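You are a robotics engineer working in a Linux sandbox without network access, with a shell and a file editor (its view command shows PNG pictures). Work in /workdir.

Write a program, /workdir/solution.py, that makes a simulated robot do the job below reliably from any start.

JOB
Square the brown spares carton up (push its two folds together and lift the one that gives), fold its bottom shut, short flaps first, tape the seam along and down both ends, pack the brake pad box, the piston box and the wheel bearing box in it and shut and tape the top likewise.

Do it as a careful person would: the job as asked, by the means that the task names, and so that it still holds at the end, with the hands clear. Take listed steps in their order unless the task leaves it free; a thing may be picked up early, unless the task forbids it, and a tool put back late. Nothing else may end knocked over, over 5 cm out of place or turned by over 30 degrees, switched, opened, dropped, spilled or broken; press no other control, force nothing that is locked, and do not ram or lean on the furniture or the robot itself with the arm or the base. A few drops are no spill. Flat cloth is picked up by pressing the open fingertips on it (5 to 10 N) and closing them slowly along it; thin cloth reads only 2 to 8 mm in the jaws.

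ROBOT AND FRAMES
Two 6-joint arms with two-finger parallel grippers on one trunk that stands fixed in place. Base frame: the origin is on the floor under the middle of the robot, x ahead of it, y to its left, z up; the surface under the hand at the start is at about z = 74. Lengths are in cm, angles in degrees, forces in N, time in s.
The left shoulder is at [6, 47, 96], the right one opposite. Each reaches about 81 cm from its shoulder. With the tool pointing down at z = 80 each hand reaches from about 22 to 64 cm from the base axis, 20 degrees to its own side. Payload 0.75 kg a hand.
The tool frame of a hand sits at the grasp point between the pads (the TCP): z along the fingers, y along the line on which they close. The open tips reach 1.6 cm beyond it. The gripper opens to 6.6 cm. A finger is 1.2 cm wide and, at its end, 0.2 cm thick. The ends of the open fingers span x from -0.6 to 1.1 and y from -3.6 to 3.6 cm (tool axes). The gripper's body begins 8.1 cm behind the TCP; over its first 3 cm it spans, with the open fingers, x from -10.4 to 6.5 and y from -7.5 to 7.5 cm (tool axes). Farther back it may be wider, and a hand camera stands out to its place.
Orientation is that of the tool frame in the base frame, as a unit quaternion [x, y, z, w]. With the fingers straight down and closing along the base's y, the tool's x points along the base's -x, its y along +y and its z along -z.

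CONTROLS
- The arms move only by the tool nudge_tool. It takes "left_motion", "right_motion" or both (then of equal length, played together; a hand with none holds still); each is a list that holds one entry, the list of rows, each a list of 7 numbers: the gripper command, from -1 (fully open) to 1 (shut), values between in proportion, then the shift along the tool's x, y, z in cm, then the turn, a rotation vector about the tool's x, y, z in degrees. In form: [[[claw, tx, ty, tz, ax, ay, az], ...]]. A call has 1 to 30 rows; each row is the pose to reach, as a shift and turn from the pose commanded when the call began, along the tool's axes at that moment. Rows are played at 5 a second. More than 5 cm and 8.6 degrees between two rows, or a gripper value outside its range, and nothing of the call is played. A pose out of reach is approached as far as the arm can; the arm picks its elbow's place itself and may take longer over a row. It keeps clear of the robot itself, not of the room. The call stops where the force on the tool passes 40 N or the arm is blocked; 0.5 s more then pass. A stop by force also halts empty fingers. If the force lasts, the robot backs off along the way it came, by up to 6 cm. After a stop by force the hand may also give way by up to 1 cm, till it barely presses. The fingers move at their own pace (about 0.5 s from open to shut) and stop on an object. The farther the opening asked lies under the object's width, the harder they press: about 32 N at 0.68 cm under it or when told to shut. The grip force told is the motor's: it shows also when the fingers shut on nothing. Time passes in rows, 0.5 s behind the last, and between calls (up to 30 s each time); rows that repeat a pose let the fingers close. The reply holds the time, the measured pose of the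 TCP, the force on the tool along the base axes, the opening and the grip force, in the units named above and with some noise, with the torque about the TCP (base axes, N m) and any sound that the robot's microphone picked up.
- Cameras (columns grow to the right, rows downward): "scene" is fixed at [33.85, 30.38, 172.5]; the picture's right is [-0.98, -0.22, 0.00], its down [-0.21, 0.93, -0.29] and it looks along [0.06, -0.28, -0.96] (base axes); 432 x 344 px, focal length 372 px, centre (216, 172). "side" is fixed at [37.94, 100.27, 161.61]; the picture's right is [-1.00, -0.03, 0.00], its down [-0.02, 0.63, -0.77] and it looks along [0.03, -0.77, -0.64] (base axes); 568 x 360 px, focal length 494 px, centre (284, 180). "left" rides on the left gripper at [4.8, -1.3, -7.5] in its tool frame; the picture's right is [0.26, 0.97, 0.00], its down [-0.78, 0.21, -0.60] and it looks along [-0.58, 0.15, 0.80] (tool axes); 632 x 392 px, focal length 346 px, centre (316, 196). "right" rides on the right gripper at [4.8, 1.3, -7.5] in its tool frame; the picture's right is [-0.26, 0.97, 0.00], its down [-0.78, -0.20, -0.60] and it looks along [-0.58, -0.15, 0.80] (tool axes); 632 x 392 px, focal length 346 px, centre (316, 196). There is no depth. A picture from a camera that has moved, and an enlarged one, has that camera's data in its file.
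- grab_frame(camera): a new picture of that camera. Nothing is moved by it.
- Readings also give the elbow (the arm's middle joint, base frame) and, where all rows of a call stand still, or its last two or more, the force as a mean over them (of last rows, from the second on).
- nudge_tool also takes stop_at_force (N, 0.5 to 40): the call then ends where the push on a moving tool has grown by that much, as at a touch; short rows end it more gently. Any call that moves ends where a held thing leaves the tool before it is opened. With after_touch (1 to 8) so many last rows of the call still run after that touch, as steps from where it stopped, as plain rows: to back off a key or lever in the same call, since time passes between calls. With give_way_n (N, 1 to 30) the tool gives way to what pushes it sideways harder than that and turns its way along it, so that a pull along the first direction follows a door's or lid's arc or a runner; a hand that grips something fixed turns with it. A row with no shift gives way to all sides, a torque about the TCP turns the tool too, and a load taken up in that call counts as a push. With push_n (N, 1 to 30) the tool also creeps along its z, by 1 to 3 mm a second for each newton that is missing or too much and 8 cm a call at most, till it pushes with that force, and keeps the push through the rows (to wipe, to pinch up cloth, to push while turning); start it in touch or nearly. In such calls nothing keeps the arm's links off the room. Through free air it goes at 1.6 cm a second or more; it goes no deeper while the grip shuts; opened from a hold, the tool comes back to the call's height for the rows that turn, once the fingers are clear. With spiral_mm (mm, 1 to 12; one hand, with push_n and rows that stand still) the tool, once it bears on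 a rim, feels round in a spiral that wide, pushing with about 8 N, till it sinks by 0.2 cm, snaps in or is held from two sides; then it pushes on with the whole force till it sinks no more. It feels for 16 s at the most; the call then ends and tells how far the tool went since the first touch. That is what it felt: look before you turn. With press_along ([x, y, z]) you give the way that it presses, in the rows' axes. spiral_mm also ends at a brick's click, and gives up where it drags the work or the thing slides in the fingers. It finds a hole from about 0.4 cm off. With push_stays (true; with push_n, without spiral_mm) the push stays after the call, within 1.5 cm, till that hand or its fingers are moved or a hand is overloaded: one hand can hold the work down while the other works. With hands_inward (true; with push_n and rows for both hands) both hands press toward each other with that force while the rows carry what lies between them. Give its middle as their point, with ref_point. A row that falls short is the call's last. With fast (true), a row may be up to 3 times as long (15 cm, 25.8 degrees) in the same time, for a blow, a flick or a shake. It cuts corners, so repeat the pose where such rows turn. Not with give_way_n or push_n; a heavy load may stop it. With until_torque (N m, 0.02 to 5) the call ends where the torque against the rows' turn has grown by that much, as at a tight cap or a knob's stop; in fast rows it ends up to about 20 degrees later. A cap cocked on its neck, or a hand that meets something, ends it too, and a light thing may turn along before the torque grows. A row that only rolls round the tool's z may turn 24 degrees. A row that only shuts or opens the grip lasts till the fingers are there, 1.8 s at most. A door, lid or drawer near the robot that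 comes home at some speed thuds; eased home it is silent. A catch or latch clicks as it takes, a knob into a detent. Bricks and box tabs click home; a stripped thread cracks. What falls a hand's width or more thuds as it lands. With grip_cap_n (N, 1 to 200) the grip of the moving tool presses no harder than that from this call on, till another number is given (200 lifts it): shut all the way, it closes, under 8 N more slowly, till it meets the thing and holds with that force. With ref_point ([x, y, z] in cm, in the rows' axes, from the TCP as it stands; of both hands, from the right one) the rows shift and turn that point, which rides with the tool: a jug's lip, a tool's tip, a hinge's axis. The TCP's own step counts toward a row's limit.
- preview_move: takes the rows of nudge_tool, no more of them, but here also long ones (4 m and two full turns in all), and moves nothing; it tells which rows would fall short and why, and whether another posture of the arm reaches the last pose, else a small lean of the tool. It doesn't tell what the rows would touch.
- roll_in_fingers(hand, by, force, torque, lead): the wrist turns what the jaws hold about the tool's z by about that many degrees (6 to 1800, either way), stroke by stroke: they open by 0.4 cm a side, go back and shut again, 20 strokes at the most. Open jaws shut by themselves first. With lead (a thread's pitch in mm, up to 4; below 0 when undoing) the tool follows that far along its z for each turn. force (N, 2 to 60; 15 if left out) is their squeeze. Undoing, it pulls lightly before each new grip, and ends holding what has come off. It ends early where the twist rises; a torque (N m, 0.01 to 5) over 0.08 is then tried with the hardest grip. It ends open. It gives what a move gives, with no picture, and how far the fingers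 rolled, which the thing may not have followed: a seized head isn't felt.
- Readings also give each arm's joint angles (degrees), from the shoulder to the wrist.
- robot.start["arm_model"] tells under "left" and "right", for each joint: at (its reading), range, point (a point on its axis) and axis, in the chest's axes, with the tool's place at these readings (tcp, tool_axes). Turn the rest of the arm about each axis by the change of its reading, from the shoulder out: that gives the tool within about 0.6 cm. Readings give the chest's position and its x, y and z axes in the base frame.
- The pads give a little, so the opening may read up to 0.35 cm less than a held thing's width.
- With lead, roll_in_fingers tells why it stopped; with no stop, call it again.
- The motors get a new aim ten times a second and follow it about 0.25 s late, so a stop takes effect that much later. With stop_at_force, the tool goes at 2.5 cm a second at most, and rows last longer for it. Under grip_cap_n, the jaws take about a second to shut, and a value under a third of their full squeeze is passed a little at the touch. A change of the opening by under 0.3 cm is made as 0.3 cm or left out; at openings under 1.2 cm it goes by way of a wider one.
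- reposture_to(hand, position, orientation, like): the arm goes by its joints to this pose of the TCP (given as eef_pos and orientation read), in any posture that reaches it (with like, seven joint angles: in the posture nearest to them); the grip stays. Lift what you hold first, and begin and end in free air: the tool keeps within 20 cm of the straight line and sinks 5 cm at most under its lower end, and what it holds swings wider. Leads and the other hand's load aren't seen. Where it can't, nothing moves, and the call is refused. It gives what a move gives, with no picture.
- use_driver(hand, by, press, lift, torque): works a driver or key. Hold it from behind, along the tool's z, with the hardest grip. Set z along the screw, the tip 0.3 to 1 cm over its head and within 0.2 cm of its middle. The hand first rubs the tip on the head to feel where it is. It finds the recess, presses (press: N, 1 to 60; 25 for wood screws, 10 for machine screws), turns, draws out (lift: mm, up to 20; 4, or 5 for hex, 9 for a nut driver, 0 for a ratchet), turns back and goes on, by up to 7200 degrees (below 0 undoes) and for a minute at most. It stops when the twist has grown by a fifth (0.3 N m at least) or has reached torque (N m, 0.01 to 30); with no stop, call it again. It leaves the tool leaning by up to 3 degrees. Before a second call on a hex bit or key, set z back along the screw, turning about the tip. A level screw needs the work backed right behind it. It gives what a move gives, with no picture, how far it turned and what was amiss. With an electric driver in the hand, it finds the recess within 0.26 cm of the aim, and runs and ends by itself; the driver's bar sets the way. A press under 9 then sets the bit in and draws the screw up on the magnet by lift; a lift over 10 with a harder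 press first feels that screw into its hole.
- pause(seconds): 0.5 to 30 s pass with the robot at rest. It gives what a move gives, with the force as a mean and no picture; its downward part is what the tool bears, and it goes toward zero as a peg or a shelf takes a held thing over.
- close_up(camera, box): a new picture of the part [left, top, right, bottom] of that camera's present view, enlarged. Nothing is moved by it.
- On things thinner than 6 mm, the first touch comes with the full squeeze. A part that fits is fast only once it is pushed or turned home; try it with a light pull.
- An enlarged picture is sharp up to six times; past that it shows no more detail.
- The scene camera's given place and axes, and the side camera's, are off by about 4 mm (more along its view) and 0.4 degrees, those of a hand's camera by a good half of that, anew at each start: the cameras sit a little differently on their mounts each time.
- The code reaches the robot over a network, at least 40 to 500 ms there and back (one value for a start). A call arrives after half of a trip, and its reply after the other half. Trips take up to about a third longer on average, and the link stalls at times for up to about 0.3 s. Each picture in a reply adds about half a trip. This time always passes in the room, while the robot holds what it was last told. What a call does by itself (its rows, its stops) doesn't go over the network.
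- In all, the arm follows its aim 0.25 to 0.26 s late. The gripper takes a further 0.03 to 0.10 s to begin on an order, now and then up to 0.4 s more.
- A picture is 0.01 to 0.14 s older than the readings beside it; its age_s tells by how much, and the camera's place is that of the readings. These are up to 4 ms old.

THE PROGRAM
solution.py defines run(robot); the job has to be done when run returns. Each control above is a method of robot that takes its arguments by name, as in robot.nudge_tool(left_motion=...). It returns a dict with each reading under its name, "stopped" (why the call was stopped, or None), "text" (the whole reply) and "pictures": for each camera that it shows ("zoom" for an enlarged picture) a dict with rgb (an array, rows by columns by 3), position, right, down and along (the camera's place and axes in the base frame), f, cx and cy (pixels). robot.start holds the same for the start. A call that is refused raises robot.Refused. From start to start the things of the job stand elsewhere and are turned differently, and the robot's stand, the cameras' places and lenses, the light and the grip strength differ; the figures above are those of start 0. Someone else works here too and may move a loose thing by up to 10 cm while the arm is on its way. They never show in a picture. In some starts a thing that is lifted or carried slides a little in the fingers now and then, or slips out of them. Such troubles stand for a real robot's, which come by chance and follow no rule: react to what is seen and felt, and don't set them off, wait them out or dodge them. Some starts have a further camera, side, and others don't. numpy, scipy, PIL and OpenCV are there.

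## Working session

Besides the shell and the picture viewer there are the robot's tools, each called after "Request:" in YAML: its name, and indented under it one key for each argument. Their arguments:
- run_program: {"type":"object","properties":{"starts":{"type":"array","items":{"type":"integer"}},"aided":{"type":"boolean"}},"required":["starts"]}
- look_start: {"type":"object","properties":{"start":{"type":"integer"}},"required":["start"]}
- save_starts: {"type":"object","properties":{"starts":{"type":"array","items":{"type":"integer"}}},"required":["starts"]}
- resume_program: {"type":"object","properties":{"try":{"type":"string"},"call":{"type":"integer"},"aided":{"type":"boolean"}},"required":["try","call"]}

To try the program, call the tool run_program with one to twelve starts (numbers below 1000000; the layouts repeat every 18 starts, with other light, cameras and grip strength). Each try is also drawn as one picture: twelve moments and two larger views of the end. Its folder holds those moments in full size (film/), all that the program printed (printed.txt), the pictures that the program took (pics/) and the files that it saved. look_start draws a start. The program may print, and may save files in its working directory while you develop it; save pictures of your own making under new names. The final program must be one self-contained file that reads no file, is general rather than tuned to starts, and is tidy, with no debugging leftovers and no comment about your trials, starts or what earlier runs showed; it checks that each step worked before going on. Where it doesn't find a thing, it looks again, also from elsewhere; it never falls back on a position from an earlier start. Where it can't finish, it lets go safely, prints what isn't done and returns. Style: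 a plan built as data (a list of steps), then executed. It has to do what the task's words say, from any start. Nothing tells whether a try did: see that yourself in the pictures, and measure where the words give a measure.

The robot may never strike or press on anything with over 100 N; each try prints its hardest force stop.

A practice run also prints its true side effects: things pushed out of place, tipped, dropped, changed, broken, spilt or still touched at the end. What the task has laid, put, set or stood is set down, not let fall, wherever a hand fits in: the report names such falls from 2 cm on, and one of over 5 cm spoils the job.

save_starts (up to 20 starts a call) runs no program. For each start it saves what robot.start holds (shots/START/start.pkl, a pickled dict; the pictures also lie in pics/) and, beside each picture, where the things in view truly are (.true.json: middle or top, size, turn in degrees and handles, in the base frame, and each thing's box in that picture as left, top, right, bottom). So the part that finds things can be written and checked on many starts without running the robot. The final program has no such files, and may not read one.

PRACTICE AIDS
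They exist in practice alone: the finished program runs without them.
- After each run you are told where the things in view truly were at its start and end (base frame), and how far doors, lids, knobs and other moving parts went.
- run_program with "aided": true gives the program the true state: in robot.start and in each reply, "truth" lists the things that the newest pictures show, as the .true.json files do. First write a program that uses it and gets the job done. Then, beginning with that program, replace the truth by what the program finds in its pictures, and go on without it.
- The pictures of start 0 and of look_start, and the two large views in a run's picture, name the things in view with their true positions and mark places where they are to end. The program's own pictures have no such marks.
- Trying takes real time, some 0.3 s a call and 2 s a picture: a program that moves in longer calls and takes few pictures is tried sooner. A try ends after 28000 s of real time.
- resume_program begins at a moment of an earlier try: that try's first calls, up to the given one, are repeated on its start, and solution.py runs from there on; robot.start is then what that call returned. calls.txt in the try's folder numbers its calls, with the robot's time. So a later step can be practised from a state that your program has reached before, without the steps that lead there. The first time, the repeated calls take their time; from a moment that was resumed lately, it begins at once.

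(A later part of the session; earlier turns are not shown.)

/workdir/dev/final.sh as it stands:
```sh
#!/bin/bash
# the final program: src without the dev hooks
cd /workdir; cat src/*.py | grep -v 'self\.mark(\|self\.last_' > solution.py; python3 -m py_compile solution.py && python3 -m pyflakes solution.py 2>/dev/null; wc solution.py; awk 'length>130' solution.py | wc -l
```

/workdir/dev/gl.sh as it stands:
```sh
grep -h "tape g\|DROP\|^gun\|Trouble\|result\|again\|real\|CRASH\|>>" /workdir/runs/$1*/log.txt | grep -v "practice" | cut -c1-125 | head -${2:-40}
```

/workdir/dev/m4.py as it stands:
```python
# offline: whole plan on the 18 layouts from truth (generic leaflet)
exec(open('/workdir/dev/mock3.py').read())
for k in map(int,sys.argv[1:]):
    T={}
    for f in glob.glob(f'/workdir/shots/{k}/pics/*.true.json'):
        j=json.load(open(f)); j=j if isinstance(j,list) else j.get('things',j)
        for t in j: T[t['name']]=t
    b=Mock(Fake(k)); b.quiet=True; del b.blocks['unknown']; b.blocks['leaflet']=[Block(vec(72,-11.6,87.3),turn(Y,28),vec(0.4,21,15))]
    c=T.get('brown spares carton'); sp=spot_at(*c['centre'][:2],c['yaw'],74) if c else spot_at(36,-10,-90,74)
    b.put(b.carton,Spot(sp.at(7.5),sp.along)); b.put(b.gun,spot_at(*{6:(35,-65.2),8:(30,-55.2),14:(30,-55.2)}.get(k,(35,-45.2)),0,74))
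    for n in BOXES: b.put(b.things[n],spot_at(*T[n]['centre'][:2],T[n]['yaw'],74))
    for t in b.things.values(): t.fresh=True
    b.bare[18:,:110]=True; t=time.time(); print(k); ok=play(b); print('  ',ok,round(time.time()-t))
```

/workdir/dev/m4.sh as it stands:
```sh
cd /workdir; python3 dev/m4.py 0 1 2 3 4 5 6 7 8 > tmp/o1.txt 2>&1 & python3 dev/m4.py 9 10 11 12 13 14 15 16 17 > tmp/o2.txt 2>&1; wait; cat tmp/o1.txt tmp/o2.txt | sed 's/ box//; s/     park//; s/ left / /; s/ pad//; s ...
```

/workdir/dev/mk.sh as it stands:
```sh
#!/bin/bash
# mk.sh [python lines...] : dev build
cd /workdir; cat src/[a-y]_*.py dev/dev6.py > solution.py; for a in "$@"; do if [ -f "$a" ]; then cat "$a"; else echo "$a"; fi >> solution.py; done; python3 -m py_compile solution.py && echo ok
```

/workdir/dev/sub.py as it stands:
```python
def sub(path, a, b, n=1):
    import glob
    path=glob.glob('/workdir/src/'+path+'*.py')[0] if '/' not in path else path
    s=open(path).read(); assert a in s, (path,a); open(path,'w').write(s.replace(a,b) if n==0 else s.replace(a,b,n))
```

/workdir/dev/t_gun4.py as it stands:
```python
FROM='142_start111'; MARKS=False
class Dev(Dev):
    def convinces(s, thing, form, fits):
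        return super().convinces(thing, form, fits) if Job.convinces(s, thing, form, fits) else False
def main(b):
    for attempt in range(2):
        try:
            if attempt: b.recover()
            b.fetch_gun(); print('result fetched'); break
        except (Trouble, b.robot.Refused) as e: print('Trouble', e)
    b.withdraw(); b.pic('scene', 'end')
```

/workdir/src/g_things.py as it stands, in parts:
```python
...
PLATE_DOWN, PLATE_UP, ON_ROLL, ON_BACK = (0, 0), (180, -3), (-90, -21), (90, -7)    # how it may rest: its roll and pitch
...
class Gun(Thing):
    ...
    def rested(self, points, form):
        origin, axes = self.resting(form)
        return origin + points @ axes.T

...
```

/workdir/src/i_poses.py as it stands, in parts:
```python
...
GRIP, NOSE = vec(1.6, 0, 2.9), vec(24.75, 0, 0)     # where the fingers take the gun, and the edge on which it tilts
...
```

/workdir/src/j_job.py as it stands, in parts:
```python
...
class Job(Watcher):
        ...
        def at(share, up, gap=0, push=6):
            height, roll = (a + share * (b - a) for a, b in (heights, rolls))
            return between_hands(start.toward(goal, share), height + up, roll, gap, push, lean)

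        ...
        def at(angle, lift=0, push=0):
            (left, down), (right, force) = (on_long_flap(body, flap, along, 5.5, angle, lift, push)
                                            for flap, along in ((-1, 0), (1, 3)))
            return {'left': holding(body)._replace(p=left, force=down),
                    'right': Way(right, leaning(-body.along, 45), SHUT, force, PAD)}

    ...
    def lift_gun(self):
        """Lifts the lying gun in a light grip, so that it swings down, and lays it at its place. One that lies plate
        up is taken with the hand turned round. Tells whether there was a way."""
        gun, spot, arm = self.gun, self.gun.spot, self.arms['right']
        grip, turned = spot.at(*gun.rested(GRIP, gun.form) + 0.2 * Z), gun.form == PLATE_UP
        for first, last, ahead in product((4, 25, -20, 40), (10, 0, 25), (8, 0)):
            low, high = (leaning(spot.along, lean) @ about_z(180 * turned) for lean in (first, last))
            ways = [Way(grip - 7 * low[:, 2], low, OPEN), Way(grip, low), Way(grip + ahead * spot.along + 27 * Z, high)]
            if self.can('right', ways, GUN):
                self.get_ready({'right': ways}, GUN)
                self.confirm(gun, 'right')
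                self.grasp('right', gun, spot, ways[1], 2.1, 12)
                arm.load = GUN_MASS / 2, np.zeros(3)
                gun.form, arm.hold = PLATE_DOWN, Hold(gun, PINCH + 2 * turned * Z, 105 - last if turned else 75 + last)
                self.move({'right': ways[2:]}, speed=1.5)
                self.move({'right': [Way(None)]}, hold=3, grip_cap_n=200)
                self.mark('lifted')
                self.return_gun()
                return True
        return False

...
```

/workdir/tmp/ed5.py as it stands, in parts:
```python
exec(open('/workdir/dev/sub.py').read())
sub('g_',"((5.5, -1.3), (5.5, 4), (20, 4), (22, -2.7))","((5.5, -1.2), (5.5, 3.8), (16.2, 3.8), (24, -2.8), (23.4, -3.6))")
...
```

Request:
resume_program:
  try: "142_start111"
  call: 884
  aided: true

```text
start 111: the program ran to its end; ended at 2086 s after 40 calls; force stops 2, the hardest at 56 N; side effects: none; picture: runs/143_start111/film.png
truly, at the start (base frame, cm): brake pad box middle [31.1, 6.3, 75.5], turned -100.0 degrees; brown spares carton inside top [34.6, -11.5, 81.8], turned -85.0 degrees; piston box middle [51.5, 17.2, 76.6], turned 5.0 degrees; wheel bearing box middle [51.8, 4.7, 75.4], turned -7.0 degrees; brown spares carton back wall middle [40.4, -26.0, 75.1], turned to 178.0 degrees (shut 90.0, open 0.0); brown spares carton back bottom flap middle [31.5, -26.8, 75.1], turned to 0.0 degrees (shut 90.0, open 0.0); brown spares carton right bottom flap middle [32.2, -29.8, 74.4], turned to -0.0 degrees (shut 90.0, open 0.0); brown spares carton right wall middle [40.7, -29.0, 74.4], turned to 2.0 degrees (shut 90.0, open 0.0); brown spares carton front bottom flap middle [30.2, -11.9, 74.2], turned to 0.0 degrees (shut 90.0,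 open 0.0); brown spares carton back top flap middle [49.2, -25.2, 75.1], turned to 0.0 degrees (shut 90.0, open 0.0); brown spares carton left bottom flap middle [30.3, -8.8, 74.8], turned to 0.0 degrees (shut 90.0, open 0.0); brown spares carton left wall middle [38.8, -8.1, 74.8], turned to 2.0 degrees (shut 90.0, open 0.0); brown spares carton right top flap middle [49.1, -28.2, 74.4], turned to -0.0 degrees (shut 90.0, open 0.0); brown spares carton front top flap middle [47.9, -10.3, 74.2], turned to 0.0 degrees (shut 90.0, open 0.0); brown spares carton left top flap middle [47.2, -7.3, 74.8], turned to 0.0 degrees (shut 90.0, open 0.0)
truly, at the end (base frame, cm): brown spares carton middle [46.6, -16.8, 79.2], turned -103.0 degrees; brake pad box middle [41.6, -11.7, 76.2], turned -155.0 degrees; piston box middle [40.1, -20.3, 77.3], turned -55.0 degrees; wheel bearing box middle [41.5, -11.9, 79.1], turned 24.0 degrees; brown spares carton right top flap middle [37.5, -21.7, 84.1], turned to 87.1 degrees (shut 90.0, open 0.0); brown spares carton back top flap middle [34.5, -14.0, 86.7], turned to 51.5 degrees (shut 90.0, open 0.0); brown spares carton front top flap middle [43.7, -16.1, 86.7], turned to 50.3 degrees (shut 90.0, open 0.0); brown spares carton right wall middle [36.6, -25.4, 79.2], turned to 89.9 degrees (shut 90.0, open 0.0); brown spares carton back wall middle [31.6, -13.3, 79.2], turned to 90.1 degrees (shut 90.0, open 0.0); brown spares carton left top flap middle [40.7, -8.4, 84.1], turned to 87.0 degrees (shut 90.0, open 0.0); brown spares carton right bottom flap middle [37.5, -21.7, 74.5], turned to 89.7 degrees (shut 90.0, open 0.0); brown spares carton front bottom flap middle [42.9, -15.9, 74.2], turned to 90.0 degrees (shut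 90.0, open 0.0); brown spares carton left wall middle [41.6, -4.6, 79.2], turned to 89.9 degrees (shut 90.0, open 0.0); brown spares carton left bottom flap middle [40.7, -8.4, 74.5], turned to 89.7 degrees (shut 90.0, open 0.0); red tape gun middle [48.0, -56.9, 76.9], turned 1.0 degrees
truly, parts that move: brown spares carton back wall turns from 90 (shut) to 0 (open) degrees: 178 at the start, 90.1 to 178 on the way, 90.1 at the end; brown spares carton back bottom flap turns from 90 (shut) to 0 (open) degrees: 0 at the start, 0 to 0 on the way, 0 at the end; brown spares carton right bottom flap turns from 90 (shut) to 0 (open) degrees: -0 at the start, -0 to 89.8 on the way, 89.7 at the end; brown spares carton right wall turns from 90 (shut) to 0 (open) degrees: 2 at the start, 2 to 89.9 on the way, 89.9 at the end; brown spares carton front bottom flap turns from 90 (shut) to 0 (open) degrees: 0 at the start, 0 to 90.1 on the way, 90 at the end; brown spares carton back top flap turns from 90 (shut) to 0 (open) degrees: 0 at the start, 0 to 90.3 on the way, 51.5 at the end; brown spares carton left bottom flap turns from 90 (shut) to 0 (open) degrees: 0 at the start, 0 to 89.8 on the way, 89.7 at the end; brown spares carton left wall turns from 90 (shut) to 0 (open) degrees: 2 at the start, 2 to 89.9 on the way, 89.9 at the end
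```

Request:
resume_program:
  try: "142_start111"
  call: 555
  aided: true

```text
start 111: the program ran to its end; ended at 1501 s after 63 calls; force stops 0; side effects: none; picture: runs/144_start111/film.png
truly, at the start (base frame, cm): brake pad box middle [31.1, 6.3, 75.5], turned -100.0 degrees; brown spares carton inside top [34.6, -11.5, 81.8], turned -85.0 degrees; piston box middle [51.5, 17.2, 76.6], turned 5.0 degrees; wheel bearing box middle [51.8, 4.7, 75.4], turned -7.0 degrees; brown spares carton back wall middle [40.4, -26.0, 75.1], turned to 178.0 degrees (shut 90.0, open 0.0); brown spares carton back bottom flap middle [31.5, -26.8, 75.1], turned to 0.0 degrees (shut 90.0, open 0.0); brown spares carton right bottom flap middle [32.2, -29.8, 74.4], turned to -0.0 degrees (shut 90.0, open 0.0); brown spares carton right wall middle [40.7, -29.0, 74.4], turned to 2.0 degrees (shut 90.0, open 0.0); brown spares carton front bottom flap middle [30.2, -11.9, 74.2], turned to 0.0 degrees (shut 90.0, open 0.0); brown spares carton back top flap middle [49.2, -25.2, 75.1], turned to 0.0 degrees (shut 90.0, open 0.0); brown spares carton left bottom flap middle [30.3, -8.8, 74.8], turned to 0.0 degrees (shut 90.0, open 0.0); brown spares carton left wall middle [38.8, -8.1, 74.8], turned to 2.0 degrees (shut 90.0, open 0.0); brown spares carton right top flap middle [49.1, -28.2, 74.4], turned to -0.0 degrees (shut 90.0, open 0.0); brown spares carton front top flap middle [47.9, -10.3, 74.2], turned to 0.0 degrees (shut 90.0, open 0.0); brown spares carton left top flap middle [47.2, -7.3, 74.8], turned to 0.0 degrees (shut 90.0, open 0.0)
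truly, at the end (base frame, cm): brown spares carton middle [46.5, -16.7, 79.2], turned -100.0 degrees; brake pad box middle [41.3, -11.8, 76.2], turned -152.0 degrees; wheel bearing box middle [41.2, -12.0, 79.1], turned 26.0 degrees; brown spares carton right top flap middle [37.7, -22.2, 84.1], turned to 87.1 degrees (shut 90.0, open 0.0); brown spares carton back top flap middle [34.3, -14.6, 86.7], turned to 51.4 degrees (shut 90.0, open 0.0); brown spares carton front top flap middle [43.9, -16.3, 87.1], turned to 42.4 degrees (shut 90.0, open 0.0); brown spares carton right wall middle [37.0, -25.9, 79.2], turned to 89.9 degrees (shut 90.0, open 0.0); brown spares carton back wall middle [31.3, -14.1, 79.2], turned to 90.1 degrees (shut 90.0, open 0.0); brown spares carton left top flap middle [40.1, -8.6, 84.1], turned to 87.0 degrees (shut 90.0, open 0.0); brown spares carton front bottom flap middle [42.7, -16.1, 74.2], turned to 90.0 degrees (shut 90.0, open 0.0); brown spares carton left wall middle [40.7, -4.9, 79.2], turned to 89.9 degrees (shut 90.0, open 0.0); brown spares carton left bottom flap middle [40.1, -8.6, 74.5], turned to 89.7 degrees (shut 90.0, open 0.0); red tape gun middle [48.3, -58.8, 76.9], turned 1.0 degrees
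truly, parts that move: brown spares carton back wall turns from 90 (shut) to 0 (open) degrees: 178 at the start, 90.1 to 178 on the way, 90.1 at the end; brown spares carton back bottom flap turns from 90 (shut) to 0 (open) degrees: 0 at the start, 0 to 0 on the way, 0 at the end; brown spares carton right bottom flap turns from 90 (shut) to 0 (open) degrees: -0 at the start, -0 to 89.8 on the way, 89.7 at the end; brown spares carton right wall turns from 90 (shut) to 0 (open) degrees: 2 at the start, 2 to 89.9 on the way, 89.9 at the end; brown spares carton front bottom flap turns from 90 (shut) to 0 (open) degrees: 0 at the start, 0 to 90.1 on the way, 90 at the end; brown spares carton back top flap turns from 90 (shut) to 0 (open) degrees: 0 at the start, 0 to 90.3 on the way, 51.4 at the end; brown spares carton left bottom flap turns from 90 (shut) to 0 (open) degrees: 0 at the start, 0 to 89.8 on the way, 89.7 at the end; brown spares carton left wall turns from 90 (shut) to 0 (open) degrees: 2 at the start, 2 to 89.9 on the way, 89.9 at the end
```

```bash
cd /workdir && bash dev/gl.sh 143; bash dev/gl.sh 144
```

```text
  [1995] v202 ok tape g  (49.5 -24.1 -89.7) err(0.46 -0.35 1.32) mis 0.102 firm 157
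  [2009] v203 ok tape g  (47.1 -23.7 -108.3) err(0.50 0.14 0.73) mis 0.030 firm 497
  [2026] v204 ok tape g  (49.5 -41.0 -108.8) err(0.64 0.07 0.24) mis 0.024 firm 936
  [2034] v205 confirm tape g 2741/33605 err(0.64 0.07 0.24)
  [2061] v206 hold tape g (-0.3 0.1 14.4 -0.4 0.1) mis 0.016 w 2.16 err(-0.5 -0.0 0.1) piv 99.4 true 102.3
  [2078] v207 ok tape g  (39.4 -58.8 1.2) err(0.67 0.00 0.16) mis 0.034 firm 548
result fetched
real 78 clock 2085.4
  [1370] v122 ok tape g  (51.8 -34.5 -64.3) err(0.73 0.17 -0.30) mis 0.003 firm 691
  [1378] v123 confirm tape g 0/12354 err(0.33 -0.13 -0.30)
  [1400] v124 hold tape g (0.0 0.6 31.5 -0.2 0.2) mis 0.002 w 2.18 err(0.4 -0.0 1.6) piv 126.5 true 125.4
  [1449] v131 ok tape g (180, -3) (44.3 -60.3 179.7) err(0.70 0.01 -0.25) mis 0.020 firm 309
  [1455] v132 confirm tape g 0/12446 err(0.70 0.01 -0.25)
  [1477] v133 hold tape g (0.3 -0.4 -9.8 -0.7 0.0) mis 0.196 w 2.16 err(-1.6 -0.0 0.1) piv 85.2 true 76.0
  [1494] v134 ok tape g  (39.6 -60.5 0.8) err(0.59 0.09 -0.18) mis 0.042 firm 507
result fetched
real 116 clock 1500.7
```

```bash
cd /workdir && python3 - <<'E'
exec(open('/workdir/dev/sub.py').read())
sub('j_','''        grip, turned = spot.at(*gun.rested(GRIP, gun.form) + 0.2 * Z), gun.form == PLATE_UP
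''','''        turned = gun.form == PLATE_UP
        grip = spot.at(*gun.rested(GRIP - 2.4 * turned * X, gun.form) + 0.2 * Z)
''')
E
bash dev/mk.sh dev/t_gun4.py
```

```text
ok
```

Request:
resume_program:
  try: "142_start111"
  call: 555
  aided: true

```text
start 111: the program ran to its end; ended at 1422 s after 23 calls; force stops 0; side effects: none; picture: runs/145_start111/film.png
truly, at the start (base frame, cm): brake pad box middle [31.1, 6.3, 75.5], turned -100.0 degrees; brown spares carton inside top [34.6, -11.5, 81.8], turned -85.0 degrees; piston box middle [51.5, 17.2, 76.6], turned 5.0 degrees; wheel bearing box middle [51.8, 4.7, 75.4], turned -7.0 degrees; brown spares carton back wall middle [40.4, -26.0, 75.1], turned to 178.0 degrees (shut 90.0, open 0.0); brown spares carton back bottom flap middle [31.5, -26.8, 75.1], turned to 0.0 degrees (shut 90.0, open 0.0); brown spares carton right bottom flap middle [32.2, -29.8, 74.4], turned to -0.0 degrees (shut 90.0, open 0.0); brown spares carton right wall middle [40.7, -29.0, 74.4], turned to 2.0 degrees (shut 90.0, open 0.0); brown spares carton front bottom flap middle [30.2, -11.9, 74.2], turned to 0.0 degrees (shut 90.0, open 0.0); brown spares carton back top flap middle [49.2, -25.2, 75.1], turned to 0.0 degrees (shut 90.0, open 0.0); brown spares carton left bottom flap middle [30.3, -8.8, 74.8], turned to 0.0 degrees (shut 90.0, open 0.0); brown spares carton left wall middle [38.8, -8.1, 74.8], turned to 2.0 degrees (shut 90.0, open 0.0); brown spares carton right top flap middle [49.1, -28.2, 74.4], turned to -0.0 degrees (shut 90.0, open 0.0); brown spares carton front top flap middle [47.9, -10.3, 74.2], turned to 0.0 degrees (shut 90.0, open 0.0); brown spares carton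 left top flap middle [47.2, -7.3, 74.8], turned to 0.0 degrees (shut 90.0, open 0.0)
truly, at the end (base frame, cm): brown spares carton middle [46.4, -16.8, 79.2], turned -100.0 degrees; brake pad box middle [41.3, -11.8, 76.2], turned -152.0 degrees; wheel bearing box middle [41.2, -12.0, 79.1], turned 26.0 degrees; brown spares carton right top flap middle [37.6, -22.2, 84.1], turned to 87.1 degrees (shut 90.0, open 0.0); brown spares carton back top flap middle [34.2, -14.6, 86.7], turned to 51.2 degrees (shut 90.0, open 0.0); brown spares carton front top flap middle [43.8, -16.3, 87.1], turned to 44.0 degrees (shut 90.0, open 0.0); brown spares carton right wall middle [36.9, -25.9, 79.2], turned to 89.9 degrees (shut 90.0, open 0.0); brown spares carton back wall middle [31.3, -14.0, 79.2], turned to 90.1 degrees (shut 90.0, open 0.0); brown spares carton left top flap middle [40.1, -8.6, 84.1], turned to 87.0 degrees (shut 90.0, open 0.0); brown spares carton front bottom flap middle [42.6, -16.1, 74.2], turned to 90.0 degrees (shut 90.0, open 0.0); brown spares carton left wall middle [40.7, -4.9, 79.2], turned to 89.9 degrees (shut 90.0, open 0.0); brown spares carton left bottom flap middle [40.1, -8.6, 74.5], turned to 89.7 degrees (shut 90.0, open 0.0); red tape gun middle [50.0, -59.0, 76.9], turned 0.0 degrees
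truly, parts that move: brown spares carton back wall turns from 90 (shut) to 0 (open) degrees: 178 at the start, 90.1 to 178 on the way, 90.1 at the end; brown spares carton back bottom flap turns from 90 (shut) to 0 (open) degrees: 0 at the start, 0 to 0 on the way, 0 at the end; brown spares carton right bottom flap turns from 90 (shut) to 0 (open) degrees: -0 at the start, -0 to -0 on the way, -0 at the end; brown spares carton right wall turns from 90 (shut) to 0 (open) degrees: 2 at the start, 2 to 89.9 on the way, 89.9 at the end; brown spares carton front bottom flap turns from 90 (shut) to 0 (open) degrees: 0 at the start, 0 to 90 on the way, 90 at the end; brown spares carton back top flap turns from 90 (shut) to 0 (open) degrees: 0 at the start, 0 to 51.4 on the way, 51.2 at the end; brown spares carton left bottom flap turns from 90 (shut) to 0 (open) degrees: 0 at the start, 0 to 89.7 on the way, 89.7 at the end; brown spares carton left wall turns from 90 (shut) to 0 (open) degrees: 2 at the start, 2 to 89.9 on the way, 89.9 at the end
```

```bash
cd /workdir && bash dev/gl.sh 145
```

```text
  [1370] v122 ok tape g  (51.9 -34.6 -64.5) err(0.77 0.10 -0.53) mis 0.002 firm 660
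  [1376] v123 confirm tape g 0/10649 err(0.47 -0.10 -0.53)
  [1398] v124 hold tape g (-1.6 0.3 -10.0 -0.2 -0.0) mis 0.135 w 2.16 err(-0.7 0.1 0.3) piv 85.0 true 86.0
  [1414] v125 ok tape g  (41.3 -60.7 0.3) err(0.64 0.10 0.30) mis 0.035 firm 456
result fetched
real 54 clock 1421.8
```

```bash
cd /workdir && bash dev/m4.sh | grep -c True; bash dev/final.sh; cp -r src old/src_146; cp solution.py old/final_146.py; grep -n "mark\|truth\|last_" solution.py | head
```

```text
18
  1979  12353 102542 solution.py
0
604:        spots, marks = sift.detectAndCompute(grey, 1 - cv2.dilate(dark, np.ones((15, 15))))
605:        if marks is None:
607:        return np.array([spot.pt for spot in spots]), np.sqrt(marks / marks.sum(1, keepdims=True))
```

Request:
run_program:
  starts: [116,117,118,119,120,121]

```text
start 116: the program ran to its end; ended at 1338 s after 584 calls; force stops 0; side effects: none; picture: runs/146_start116/film.png
truly, at the start (base frame, cm): brown spares carton middle [50.2, -10.9, 74.2], turned -123.0 degrees; brake pad box middle [58.5, 6.6, 75.5], turned -30.0 degrees; brown spares carton inside top [46.5, -8.5, 81.8], turned -123.0 degrees; piston box middle [35.2, 24.1, 76.6], turned 68.0 degrees; wheel bearing box middle [37.0, 9.6, 75.4], turned -108.0 degrees; brown spares carton back bottom flap middle [34.5, -18.6, 75.1], turned to 0.0 degrees (shut 90.0, open 0.0); brown spares carton back wall middle [42.0, -23.5, 75.1], turned to 178.0 degrees (shut 90.0, open 0.0); brown spares carton right bottom flap middle [33.2, -21.3, 74.4], turned to -0.0 degrees (shut 90.0, open 0.0); brown spares carton right wall middle [40.3, -26.0, 74.4], turned to 2.0 degrees (shut 90.0, open 0.0); brown spares carton front bottom flap middle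 [42.8, -6.1, 74.2], turned to 0.0 degrees (shut 90.0, open 0.0); brown spares carton left bottom flap middle [44.7, -3.8, 74.8], turned to 0.0 degrees (shut 90.0, open 0.0); brown spares carton back top flap middle [49.4, -28.3, 75.1], turned to 0.0 degrees (shut 90.0, open 0.0); brown spares carton left wall middle [51.8, -8.4, 74.8], turned to 2.0 degrees (shut 90.0, open 0.0); brown spares carton right top flap middle [47.4, -30.7, 74.4], turned to -0.0 degrees (shut 90.0, open 0.0); brown spares carton front top flap middle [57.6, -15.8, 74.2], turned to 0.0 degrees (shut 90.0, open 0.0); brown spares carton left top flap middle [58.9, -13.1, 74.8], turned to 0.0 degrees (shut 90.0, open 0.0)
truly, at the end (base frame, cm): brown spares carton middle [47.3, -17.3, 79.2], turned -101.0 degrees; brake pad box middle [41.9, -12.7, 76.2], turned 27.0 degrees; brown spares carton inside top [39.7, -15.9, 74.8], turned -101.0 degrees; piston box middle [40.8, -21.1, 77.3], turned -53.0 degrees; wheel bearing box middle [42.0, -12.3, 79.1], turned -154.0 degrees; brown spares carton right top flap middle [38.4, -22.7, 83.9], turned to 90.0 degrees (shut 90.0, open 0.0); brown spares carton back top flap middle [35.9, -15.2, 84.3], turned to 90.3 degrees (shut 90.0, open 0.0); brown spares carton right wall middle [37.7, -26.4, 79.2], turned to 89.7 degrees (shut 90.0, open 0.0); brown spares carton front top flap middle [43.5, -16.6, 84.3], turned to 90.3 degrees (shut 90.0, open 0.0); brown spares carton back wall middle [32.2, -14.5, 79.2], turned to 90.3 degrees (shut 90.0, open 0.0); brown spares carton left top flap middle [41.0, -9.2, 83.9], turned to 90.0 degrees (shut 90.0, open 0.0); brown spares carton right bottom flap middle [38.4, -22.7, 74.5], turned to 89.7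 degrees (shut 90.0, open 0.0); brown spares carton back bottom flap middle [35.9, -15.2, 74.2], turned to 90.0 degrees (shut 90.0, open 0.0); brown spares carton front bottom flap middle [43.5, -16.6, 74.2], turned to 90.0 degrees (shut 90.0, open 0.0); brown spares carton left wall middle [41.7, -5.4, 79.2], turned to 89.7 degrees (shut 90.0, open 0.0); brown spares carton left bottom flap middle [41.0, -9.2, 74.5], turned to 89.7 degrees (shut 90.0, open 0.0)
truly, parts that move: brown spares carton back bottom flap turns from 90 (shut) to 0 (open) degrees: 0 at the start, 0 to 90.4 on the way, 90 at the end; brown spares carton back wall turns from 90 (shut) to 0 (open) degrees: 178 at the start, 45 to 178 on the way, 90.3 at the end; brown spares carton right bottom flap turns from 90 (shut) to 0 (open) degrees: -0 at the start, -0 to 114.4 on the way, 89.7 at the end; brown spares carton right wall turns from 90 (shut) to 0 (open) degrees: 2 at the start, 2 to 135 on the way, 89.7 at the end; brown spares carton front bottom flap turns from 90 (shut) to 0 (open) degrees: 0 at the start, 0 to 90.3 on the way, 90 at the end; brown spares carton left bottom flap turns from 90 (shut) to 0 (open) degrees: 0 at the start, 0 to 111.8 on the way, 89.7 at the end; brown spares carton back top flap turns from 90 (shut) to 0 (open) degrees: 0 at the start, -0.9 to 90.3 on the way, 90.3 at the end; brown spares carton left wall turns from 90 (shut) to 0 (open) degrees: 2 at the start, 2 to 135 on the way, 89.7 at the end
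Trouble at "square the carton up": the brake pad box is not where it was seen
The job is done.

start 117: the program ran to its end; ended at 1829 s after 701 calls; force stops 0; side effects: none; picture: runs/146_start117/film.png
truly, at the start (base frame, cm): brown spares carton middle [40.0, -13.2, 74.2], turned -70.0 degrees; brake pad box middle [30.5, 5.8, 75.5], turned 48.0 degrees; brown spares carton inside top [35.8, -14.8, 81.8], turned -70.0 degrees; piston box middle [57.3, -0.1, 76.6], turned 83.0 degrees; wheel bearing box middle [43.9, 7.1, 75.4], turned -151.0 degrees; brown spares carton back wall middle [45.2, -27.3, 75.1], turned to 178.0 degrees (shut 90.0, open 0.0); brown spares carton back bottom flap middle [36.8, -30.4, 75.1], turned to 0.0 degrees (shut 90.0, open 0.0); brown spares carton right bottom flap middle [38.2, -33.1, 74.4], turned to -0.0 degrees (shut 90.0, open 0.0); brown spares carton right wall middle [46.2, -30.2, 74.4], turned to 2.0 degrees (shut 90.0, open 0.0); brown spares carton left wall middle [38.9, -10.4, 74.8], turned to 2.0 degrees (shut 90.0, open 0.0); brown spares carton left top flap middle [46.9, -7.5, 74.8], turned to 0.0 degrees (shut 90.0, open 0.0); brown spares carton back top flap middle [53.5, -24.2, 75.1], turned to 0.0 degrees (shut 90.0, open 0.0); brown spares carton left bottom flap middle [30.9, -13.4, 74.8], turned to 0.0 degrees (shut 90.0, open 0.0); brown spares carton right top flap middle [54.2, -27.2, 74.4], turned to -0.0 degrees (shut 90.0, open 0.0); brown spares carton front bottom flap middle [31.6, -16.3, 74.2], turned to 0.0 degrees (shut 90.0, open 0.0); brown spares carton front top flap middle [48.3, -10.2, 74.2], turned to 0.0 degrees (shut 90.0, open 0.0)
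truly, at the end (base frame, cm): brown spares carton middle [47.7, -17.2, 79.2], turned -100.0 degrees; brake pad box middle [42.0, -12.4, 76.2], turned 28.0 degrees; brown spares carton inside top [40.1, -15.8, 74.8], turned -100.0 degrees; piston box middle [41.0, -21.0, 77.3], turned -53.0 degrees; wheel bearing box middle [42.3, -12.4, 79.1], turned -154.0 degrees; brown spares carton right top flap middle [38.9, -22.6, 83.9], turned to 90.0 degrees (shut 90.0, open 0.0); brown spares carton back top flap middle [36.3, -15.1, 84.3], turned to 90.2 degrees (shut 90.0, open 0.0); brown spares carton right wall middle [38.1, -26.3, 79.2], turned to 89.9 degrees (shut 90.0, open 0.0); brown spares carton front top flap middle [43.9, -16.5, 84.3], turned to 90.3 degrees (shut 90.0, open 0.0); brown spares carton back wall middle [32.5, -14.4, 79.2], turned to 90.1 degrees (shut 90.0, open 0.0); brown spares carton left top flap middle [41.3, -9.1, 83.9], turned to 90.0 degrees (shut 90.0, open 0.0); brown spares carton back bottom flap middle [36.3, -15.1, 74.2], turned to 90.0 degrees (shut 90.0, open 0.0); brown spares carton front bottom flap middle [43.9, -16.5, 74.2], turned to 90.0 degrees (shut 90.0, open 0.0); brown spares carton left wall middle [42.0, -5.3, 79.2], turned to 89.9 degrees (shut 90.0, open 0.0); brown spares carton left bottom flap middle [41.3, -9.1, 74.5], turned to 89.7 degrees (shut 90.0, open 0.0); red tape gun middle [43.5, -63.6, 76.9], turned -1.0 degrees
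truly, parts that move: brown spares carton back wall turns from 90 (shut) to 0 (open) degrees: 178 at the start, 45 to 178 on the way, 90.1 at the end; brown spares carton back bottom flap turns from 90 (shut) to 0 (open) degrees: 0 at the start, 0 to 90.4 on the way, 90 at the end; brown spares carton right bottom flap turns from 90 (shut) to 0 (open) degrees: -0 at the start, -0 to 115 on the way, 89.7 at the end; brown spares carton right wall turns from 90 (shut) to 0 (open) degrees: 2 at the start, 2 to 135 on the way, 89.9 at the end; brown spares carton left wall turns from 90 (shut) to 0 (open) degrees: 2 at the start, 2 to 135 on the way, 89.9 at the end; brown spares carton left top flap turns from 90 (shut) to 0 (open) degrees: 0 at the start, 0 to 111.3 on the way, 90 at the end; brown spares carton back top flap turns from 90 (shut) to 0 (open) degrees: 0 at the start, -1.1 to 90.3 on the way, 90.2 at the end; brown spares carton left bottom flap turns from 90 (shut) to 0 (open) degrees: 0 at the start, 0 to 114.6 on the way, 89.7 at the end
Trouble at "tape its bottom": the tape does not hold the seam and both ends
The job is done.

start 118: the program ran to its end; ended at 1641 s after 597 calls; force stops 0; side effects: none; picture: runs/146_start118/film.png
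truly, at the start (base frame, cm): brake pad box middle [46.7, 5.0, 75.5], turned 10.0 degrees; brown spares carton inside top [35.3, -26.2, 81.8], turned -86.0 degrees; piston box middle [33.7, -2.1, 76.6], turned -34.0 degrees; wheel bearing box middle [60.3, -7.5, 75.4], turned -89.0 degrees; brown spares carton back bottom flap middle [32.0, -41.5, 75.1], turned to 0.0 degrees (shut 90.0, open 0.0); brown spares carton back wall middle [40.9, -40.8, 75.1], turned to 178.0 degrees (shut 90.0, open 0.0); brown spares carton front bottom flap middle [30.9, -26.6, 74.2], turned to 0.0 degrees (shut 90.0, open 0.0); brown spares carton left bottom flap middle [31.0, -23.5, 74.8], turned to 0.0 degrees (shut 90.0, open 0.0); brown spares carton left wall middle [39.5, -22.9, 74.8], turned to 2.0 degrees (shut 90.0, open 0.0); brown spares carton back top flap middle [49.7, -40.2, 75.1], turned to 0.0 degrees (shut 90.0, open 0.0); brown spares carton front top flap middle [48.6, -25.2, 74.2], turned to 0.0 degrees (shut 90.0, open 0.0); brown spares carton left top flap middle [48.0, -22.2, 74.8], turned to 0.0 degrees (shut 90.0, open 0.0); red tape gun middle [49.4, -63.5, 76.9], turned 0.0 degrees
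truly, at the end (base frame, cm): brown spares carton middle [46.9, -17.3, 79.2], turned -100.0 degrees; brake pad box middle [41.1, -12.2, 76.2], turned 25.0 degrees; brown spares carton inside top [39.4, -15.9, 74.8], turned -100.0 degrees; piston box middle [40.9, -21.6, 77.3], turned -54.0 degrees; wheel bearing box middle [41.8, -12.3, 79.1], turned -155.0 degrees; brown spares carton right top flap middle [38.1, -22.7, 83.9], turned to 90.0 degrees (shut 90.0, open 0.0); brown spares carton back top flap middle [35.6, -15.2, 84.3], turned to 90.3 degrees (shut 90.0, open 0.0); brown spares carton right wall middle [37.4, -26.4, 79.2], turned to 89.7 degrees (shut 90.0, open 0.0); brown spares carton front top flap middle [43.2, -16.6, 84.3], turned to 90.3 degrees (shut 90.0, open 0.0); brown spares carton back wall middle [31.8, -14.5, 79.2], turned to 90.3 degrees (shut 90.0, open 0.0); brown spares carton left top flap middle [40.6, -9.1, 83.9], turned to 90.0 degrees (shut 90.0, open 0.0); brown spares carton back bottom flap middle [35.6, -15.2, 74.2], turned to 90.0 degrees (shut 90.0, open 0.0); brown spares carton front bottom flap middle [43.2, -16.6, 74.2], turned to 90.0 degrees (shut 90.0, open 0.0); brown spares carton left wall middle [41.3, -5.4, 79.2], turned to 89.7 degrees (shut 90.0, open 0.0); brown spares carton left bottom flap middle [40.6, -9.1, 74.5], turned to 89.7 degrees (shut 90.0, open 0.0)
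truly, parts that move: brown spares carton back bottom flap turns from 90 (shut) to 0 (open) degrees: 0 at the start, 0 to 90.3 on the way, 90 at the end; brown spares carton back wall turns from 90 (shut) to 0 (open) degrees: 178 at the start, 45 to 178 on the way, 90.3 at the end; brown spares carton front bottom flap turns from 90 (shut) to 0 (open) degrees: 0 at the start, 0 to 90.3 on the way, 90 at the end; brown spares carton left bottom flap turns from 90 (shut) to 0 (open) degrees: 0 at the start, 0 to 115.2 on the way, 89.7 at the end; brown spares carton left wall turns from 90 (shut) to 0 (open) degrees: 2 at the start, 2 to 135 on the way, 89.7 at the end; brown spares carton back top flap turns from 90 (shut) to 0 (open) degrees: 0 at the start, -1.1 to 90.3 on the way, 90.3 at the end; brown spares carton front top flap turns from 90 (shut) to 0 (open) degrees: 0 at the start, -2.5 to 90.3 on the way, 90.3 at the end; brown spares carton left top flap turns from 90 (shut) to 0 (open) degrees: 0 at the start, 0 to 109.3 on the way, 90 at the end
Trouble at "tape its top": the tape does not hold the seam and both ends
The job is done.

start 119: the program ran to its end; ended at 1397 s after 590 calls; force stops 0; side effects: none; picture: runs/146_start119/film.png
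truly, at the start (base frame, cm): brown spares carton middle [45.0, -16.1, 74.2], turned -74.0 degrees; brake pad box middle [32.7, 8.4, 75.5], turned 34.0 degrees; brown spares carton inside top [40.7, -17.3, 81.8], turned -74.0 degrees; piston box middle [50.1, 12.2, 76.6], turned -77.0 degrees; wheel bearing box middle [42.1, 27.0, 75.4], turned -138.0 degrees; brown spares carton back bottom flap middle [40.7, -33.0, 75.1], turned to 0.0 degrees (shut 90.0, open 0.0); brown spares carton front bottom flap middle [36.5, -18.6, 74.2], turned to 0.0 degrees (shut 90.0, open 0.0); brown spares carton left bottom flap middle [36.0, -15.6, 74.8], turned to 0.0 degrees (shut 90.0, open 0.0); brown spares carton back wall middle [49.2, -30.5, 75.1], turned to 178.0 degrees (shut 90.0, open 0.0); brown spares carton right bottom flap middle [41.9, -35.7, 74.4], turned to -0.0 degrees (shut 90.0, open 0.0); brown spares carton left wall middle [44.2, -13.2, 74.8], turned to 2.0 degrees (shut 90.0, open 0.0); brown spares carton right wall middle [50.0, -33.4, 74.4], turned to 2.0 degrees (shut 90.0, open 0.0); brown spares carton back top flap middle [57.7, -28.0, 75.1], turned to 0.0 degrees (shut 90.0, open 0.0); brown spares carton front top flap middle [53.6, -13.6, 74.2], turned to 0.0 degrees (shut 90.0, open 0.0); brown spares carton left top flap middle [52.3, -10.8, 74.8], turned to 0.0 degrees (shut 90.0, open 0.0); brown spares carton right top flap middle [58.2, -31.0, 74.4], turned to -0.0 degrees (shut 90.0, open 0.0)
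truly, at the end (base frame, cm): brown spares carton middle [47.6, -16.7, 79.2], turned -100.0 degrees; brake pad box middle [42.2, -11.7, 76.2], turned 27.0 degrees; brown spares carton inside top [40.1, -15.4, 74.8], turned -100.0 degrees; piston box middle [41.3, -20.3, 77.3], turned -53.0 degrees; wheel bearing box middle [42.9, -11.7, 79.1], turned -154.0 degrees; brown spares carton right top flap middle [38.9, -22.2, 83.9], turned to 90.0 degrees (shut 90.0, open 0.0); brown spares carton back top flap middle [36.3, -14.7, 84.3], turned to 90.2 degrees (shut 90.0, open 0.0); brown spares carton right wall middle [38.2, -25.9, 79.2], turned to 90.0 degrees (shut 90.0, open 0.0); brown spares carton front top flap middle [43.9, -16.1, 84.3], turned to 90.3 degrees (shut 90.0, open 0.0); brown spares carton back wall middle [32.5, -14.1, 79.2], turned to 90.0 degrees (shut 90.0, open 0.0); brown spares carton left top flap middle [41.3, -8.6, 83.9], turned to 90.0 degrees (shut 90.0, open 0.0); brown spares carton back bottom flap middle [36.3, -14.7, 74.2], turned to 90.0 degrees (shut 90.0, open 0.0); brown spares carton front bottom flap middle [43.9, -16.1, 74.2], turned to 90.0 degrees (shut 90.0, open 0.0); brown spares carton left wall middle [41.9, -4.9, 79.2], turned to 90.0 degrees (shut 90.0, open 0.0); red tape gun middle [43.9, -52.2, 76.9], turned 1.0 degrees; brown spares carton left bottom flap middle [41.3, -8.6, 74.5], turned to 89.7 degrees (shut 90.0, open 0.0)
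truly, parts that move: brown spares carton back bottom flap turns from 90 (shut) to 0 (open) degrees: 0 at the start, 0 to 90.4 on the way, 90 at the end; brown spares carton front bottom flap turns from 90 (shut) to 0 (open) degrees: 0 at the start, 0 to 90.3 on the way, 90 at the end; brown spares carton left bottom flap turns from 90 (shut) to 0 (open) degrees: 0 at the start, 0 to 115.1 on the way, 89.7 at the end; brown spares carton back wall turns from 90 (shut) to 0 (open) degrees: 178 at the start, 45.3 to 178 on the way, 90 at the end; brown spares carton right bottom flap turns from 90 (shut) to 0 (open) degrees: -0 at the start, -0 to 112.6 on the way, 89.7 at the end; brown spares carton left wall turns from 90 (shut) to 0 (open) degrees: 2 at the start, 2 to 134.7 on the way, 90 at the end; brown spares carton right wall turns from 90 (shut) to 0 (open) degrees: 2 at the start, 2 to 134.7 on the way, 90 at the end; brown spares carton back top flap turns from 90 (shut) to 0 (open) degrees: 0 at the start, -0.4 to 90.3 on the way, 90.2 at the end
Trouble at "square the carton up": stopped in row 6 (left hand): the held thing left the tool; the commanded pose is now the measured one
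The job is done.

start 120: the program ran to its end; ended at 1313 s after 557 calls; force stops 0; side effects: none; picture: runs/146_start120/film.png
truly, at the start (base frame, cm): brown spares carton middle [50.0, -2.5, 74.2], turned -90.0 degrees; brake pad box middle [41.1, 13.9, 75.5], turned -152.0 degrees; brown spares carton inside top [45.5, -2.5, 81.8], turned -90.0 degrees; piston box middle [36.6, 26.0, 76.6], turned -82.0 degrees; wheel bearing box middle [64.2, 28.1, 75.4], turned 21.0 degrees; brown spares carton back bottom flap middle [41.1, -17.5, 75.1], turned to 0.0 degrees (shut 90.0, open 0.0); brown spares carton front bottom flap middle [41.1, -2.5, 74.2], turned to 0.0 degrees (shut 90.0, open 0.0); brown spares carton left bottom flap middle [41.5, 0.5, 74.8], turned to 0.0 degrees (shut 90.0, open 0.0); brown spares carton back wall middle [50.0, -17.5, 75.1], turned to 178.0 degrees (shut 90.0, open 0.0); brown spares carton left wall middle [50.0, 0.5, 74.8], turned to 2.0 degrees (shut 90.0, open 0.0); brown spares carton right wall middle [50.0, -20.5, 74.4], turned to 2.0 degrees (shut 90.0, open 0.0); brown spares carton back top flap middle [58.9, -17.5, 75.1], turned to 0.0 degrees (shut 90.0, open 0.0); brown spares carton front top flap middle [58.9, -2.5, 74.2], turned to 0.0 degrees (shut 90.0, open 0.0); brown spares carton left top flap middle [58.5, 0.5, 74.8], turned to 0.0 degrees (shut 90.0, open 0.0)
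truly, at the end (base frame, cm): brown spares carton middle [46.3, -17.3, 79.2], turned -101.0 degrees; brake pad box middle [40.8, -12.4, 76.2], turned -152.0 degrees; brown spares carton inside top [38.8, -15.8, 74.8], turned -101.0 degrees; piston box middle [40.5, -20.8, 77.3], turned 126.0 degrees; wheel bearing box middle [41.1, -12.2, 79.1], turned 25.0 degrees; brown spares carton right top flap middle [37.4, -22.6, 83.9], turned to 90.0 degrees (shut 90.0, open 0.0); brown spares carton back top flap middle [35.0, -15.1, 84.3], turned to 90.2 degrees (shut 90.0, open 0.0); brown spares carton right wall middle [36.7, -26.3, 79.2], turned to 89.7 degrees (shut 90.0, open 0.0); brown spares carton front top flap middle [42.6, -16.6, 84.3], turned to 90.3 degrees (shut 90.0, open 0.0); brown spares carton back wall middle [31.2, -14.4, 79.2], turned to 90.3 degrees (shut 90.0, open 0.0); brown spares carton left top flap middle [40.1, -9.1, 83.9], turned to 90.0 degrees (shut 90.0, open 0.0); brown spares carton back bottom flap middle [35.0, -15.1, 74.2], turned to 90.0 degrees (shut 90.0, open 0.0); brown spares carton front bottom flap middle [42.6, -16.6, 74.2], turned to 90.0 degrees (shut 90.0, open 0.0); brown spares carton left wall middle [40.8, -5.4, 79.2], turned to 89.7 degrees (shut 90.0, open 0.0); brown spares carton left bottom flap middle [40.1, -9.1, 74.5], turned to 89.7 degrees (shut 90.0, open 0.0); red tape gun middle [53.8, -43.6, 76.9], turned 1.0 degrees
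truly, parts that move: brown spares carton back bottom flap turns from 90 (shut) to 0 (open) degrees: 0 at the start, 0 to 90.3 on the way, 90 at the end; brown spares carton front bottom flap turns from 90 (shut) to 0 (open) degrees: 0 at the start, 0 to 90.4 on the way, 90 at the end; brown spares carton left bottom flap turns from 90 (shut) to 0 (open) degrees: 0 at the start, 0 to 114.9 on the way, 89.7 at the end; brown spares carton back wall turns from 90 (shut) to 0 (open) degrees: 178 at the start, 45.5 to 178 on the way, 90.3 at the end; brown spares carton left wall turns from 90 (shut) to 0 (open) degrees: 2 at the start, 2 to 134.5 on the way, 89.7 at the end; brown spares carton right wall turns from 90 (shut) to 0 (open) degrees: 2 at the start, 2 to 134.5 on the way, 89.7 at the end; brown spares carton back top flap turns from 90 (shut) to 0 (open) degrees: 0 at the start, -0.4 to 90.3 on the way, 90.2 at the end; brown spares carton front top flap turns from 90 (shut) to 0 (open) degrees: 0 at the start, -3.3 to 90.4 on the way, 90.3 at the end
The job is done.

start 121: the program ran to its end; ended at 1507 s after 575 calls; force stops 0; side effects: none; picture: runs/146_start121/film.png
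truly, at the start (base frame, cm): brown spares carton middle [48.9, -18.9, 74.2], turned -81.0 degrees; brake pad box middle [38.0, 0.7, 75.5], turned 109.0 degrees; brown spares carton inside top [44.5, -19.6, 81.8], turned -81.0 degrees; piston box middle [40.1, 17.9, 76.6], turned -13.0 degrees; wheel bearing box middle [50.5, 0.7, 75.4], turned 126.0 degrees; brown spares carton back bottom flap middle [42.5, -35.1, 75.1], turned to 0.0 degrees (shut 90.0, open 0.0); brown spares carton right bottom flap middle [43.3, -38.0, 74.4], turned to -0.0 degrees (shut 90.0, open 0.0); brown spares carton back wall middle [51.2, -33.7, 75.1], turned to 178.0 degrees (shut 90.0, open 0.0); brown spares carton front bottom flap middle [40.1, -20.3, 74.2], turned to 0.0 degrees (shut 90.0, open 0.0); brown spares carton right wall middle [51.7, -36.7, 74.4], turned to 2.0 degrees (shut 90.0, open 0.0); brown spares carton left bottom flap middle [40.0, -17.3, 74.8], turned to 0.0 degrees (shut 90.0, open 0.0); brown spares carton left wall middle [48.4, -15.9, 74.8], turned to 2.0 degrees (shut 90.0, open 0.0); brown spares carton back top flap middle [60.0, -32.3, 75.1], turned to 0.0 degrees (shut 90.0, open 0.0); brown spares carton front top flap middle [57.6, -17.5, 74.2], turned to 0.0 degrees (shut 90.0, open 0.0); brown spares carton left top flap middle [56.8, -14.6, 74.8], turned to 0.0 degrees (shut 90.0, open 0.0); red tape gun middle [54.4, -58.5, 76.9], turned 0.0 degrees
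truly, at the end (base frame, cm): brown spares carton middle [47.7, -16.9, 79.2], turned -99.0 degrees; brake pad box middle [41.8, -12.2, 76.2], turned -152.0 degrees; brown spares carton inside top [40.1, -15.6, 74.8], turned -99.0 degrees; piston box middle [41.4, -20.6, 77.3], turned -52.0 degrees; wheel bearing box middle [42.7, -12.1, 79.1], turned -153.0 degrees; brown spares carton right top flap middle [39.0, -22.4, 83.9], turned to 90.0 degrees (shut 90.0, open 0.0); brown spares carton back top flap middle [36.3, -15.0, 84.3], turned to 90.3 degrees (shut 90.0, open 0.0); brown spares carton right wall middle [38.4, -26.2, 79.2], turned to 90.1 degrees (shut 90.0, open 0.0); brown spares carton front top flap middle [43.9, -16.2, 84.3], turned to 90.3 degrees (shut 90.0, open 0.0); brown spares carton back wall middle [32.5, -14.4, 79.2], turned to 89.9 degrees (shut 90.0, open 0.0); brown spares carton left top flap middle [41.2, -8.8, 83.9], turned to 90.0 degrees (shut 90.0, open 0.0); brown spares carton right bottom flap middle [39.0, -22.4, 74.5], turned to 89.7 degrees (shut 90.0, open 0.0); brown spares carton back bottom flap middle [36.3, -15.0, 74.2], turned to 90.0 degrees (shut 90.0, open 0.0); brown spares carton front bottom flap middle [43.9, -16.2, 74.2], turned to 90.0 degrees (shut 90.0, open 0.0); brown spares carton left wall middle [41.8, -5.1, 79.2], turned to 90.1 degrees (shut 90.0, open 0.0); brown spares carton left bottom flap middle [41.2, -8.8, 74.5], turned to 89.7 degrees (shut 90.0, open 0.0)
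truly, parts that move: brown spares carton back bottom flap turns from 90 (shut) to 0 (open) degrees: 0 at the start, 0 to 90.3 on the way, 90 at the end; brown spares carton right bottom flap turns from 90 (shut) to 0 (open) degrees: -0 at the start, -0 to 111.7 on the way, 89.7 at the end; brown spares carton back wall turns from 90 (shut) to 0 (open) degrees: 178 at the start, 45 to 178 on the way, 89.9 at the end; brown spares carton front bottom flap turns from 90 (shut) to 0 (open) degrees: 0 at the start, 0 to 90.3 on the way, 90 at the end; brown spares carton right wall turns from 90 (shut) to 0 (open) degrees: 2 at the start, 2 to 135 on the way, 90.1 at the end; brown spares carton left bottom flap turns from 90 (shut) to 0 (open) degrees: 0 at the start, 0 to 113.4 on the way, 89.7 at the end; brown spares carton left wall turns from 90 (shut) to 0 (open) degrees: 2 at the start, 2 to 135 on the way, 90.1 at the end; brown spares carton back top flap turns from 90 (shut) to 0 (open) degrees: 0 at the start, -1.6 to 90.3 on the way, 90.3 at the end
The job is done.
```

```bash
cd /workdir; ls runs/146_start117/pics/*.png | tail -8; ls runs/146_start117/film; grep -n "def end_views" -A12 src/j_job.py; ls dev | tr '\n' ' '; head -c 600 runs/146_start117/pics/$(ls runs/146_start117/pics | grep json | tail -1)
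```

```text
runs/146_start117/pics/712_right.png
runs/146_start117/pics/715_right.png
runs/146_start117/pics/742_right.png
runs/146_start117/pics/750_right.png
runs/146_start117/pics/753_left.png
runs/146_start117/pics/756_right.png
runs/146_start117/pics/760_left.png
runs/146_start117/pics/763_right.png
00_0s.png
01_57s.png
02_95s.png
03_170s.png
04_271s.png
05_430s.png
06_612s.png
07_856s.png
08_1052s.png
09_1293s.png
10_1515s.png
11_1829s.png
270:    def end_views(self):
271-        """Low pictures of the carton's ends by the hands that are free."""
272-        body = self.body
273-        return [view for hand, side in SIDES.items() for view in self.views_from(
274-            hand, (self.viewpoint(hand, body.at(-side * far, -aside, up), body.at(-side * 7, 0, 4), spin)
275-                   for far, aside, up in ((32, 6, 22), (28, 8, 26), (24, 8, 28)) for spin in (0, 40, -40)))]
276-
277-    # ------------------------------------------------------------------ taping
278-    def tape(self):
279-        """Lays one strip up one end, along the seam and down the other end."""
280-        self.see(self.carton)
281-        if self.gun_home:
282-            self.fetch_gun()
across.py calls.py dev2.py dev3.py dev4.py dev5.py dev6.py e01.py e02.py e03.py e04.py e05.py e06.py e07.py e08.py e09.py e10.py e11.py e12.py e13.py e14.py e15.py e16.py e17.py e18.py e19.py e20.py e21.py e22.py e23.py e24.py e25.py e26.py e27.py e28.py e29.py e30.py e31.py e32.py e33.py e34.py e35.py e36.py e37.py e38.py e39.py e40.py e41.py e42.py e43.py e44.py e45.py e46.py e47.py e48.py e49.py e50.py e51.py e52.py e53.py e54.py e60.py e61.py e62.py e63.py final.sh gl.sh gun.py last.sh lib.py m1.py m2.py m3.py m3b.py m4.py m4.sh m5.py m6.py m7.py mk.sh mock.py mock2.py mock3.py off.py off2.py packsearch.py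 packsearch2.py park.py peek.py rect.py run.py sheet.py stand.py sub.py sum.py swept.py t_gun1.py t_gun2.py t_gun3.py t_gun4.py tables.py x1.py x2.py x3.py x4.py {"position": [29.29, -25.46, 121.07], "right": [-0.6992, 0.715, 0.0034], "down": [0.5981, 0.5822, 0.5506], "along": [0.3917, 0.3871, -0.8347], "f": 346.3, "cx": 316.0, "cy": 196.0, "age_s": 0.091}
```

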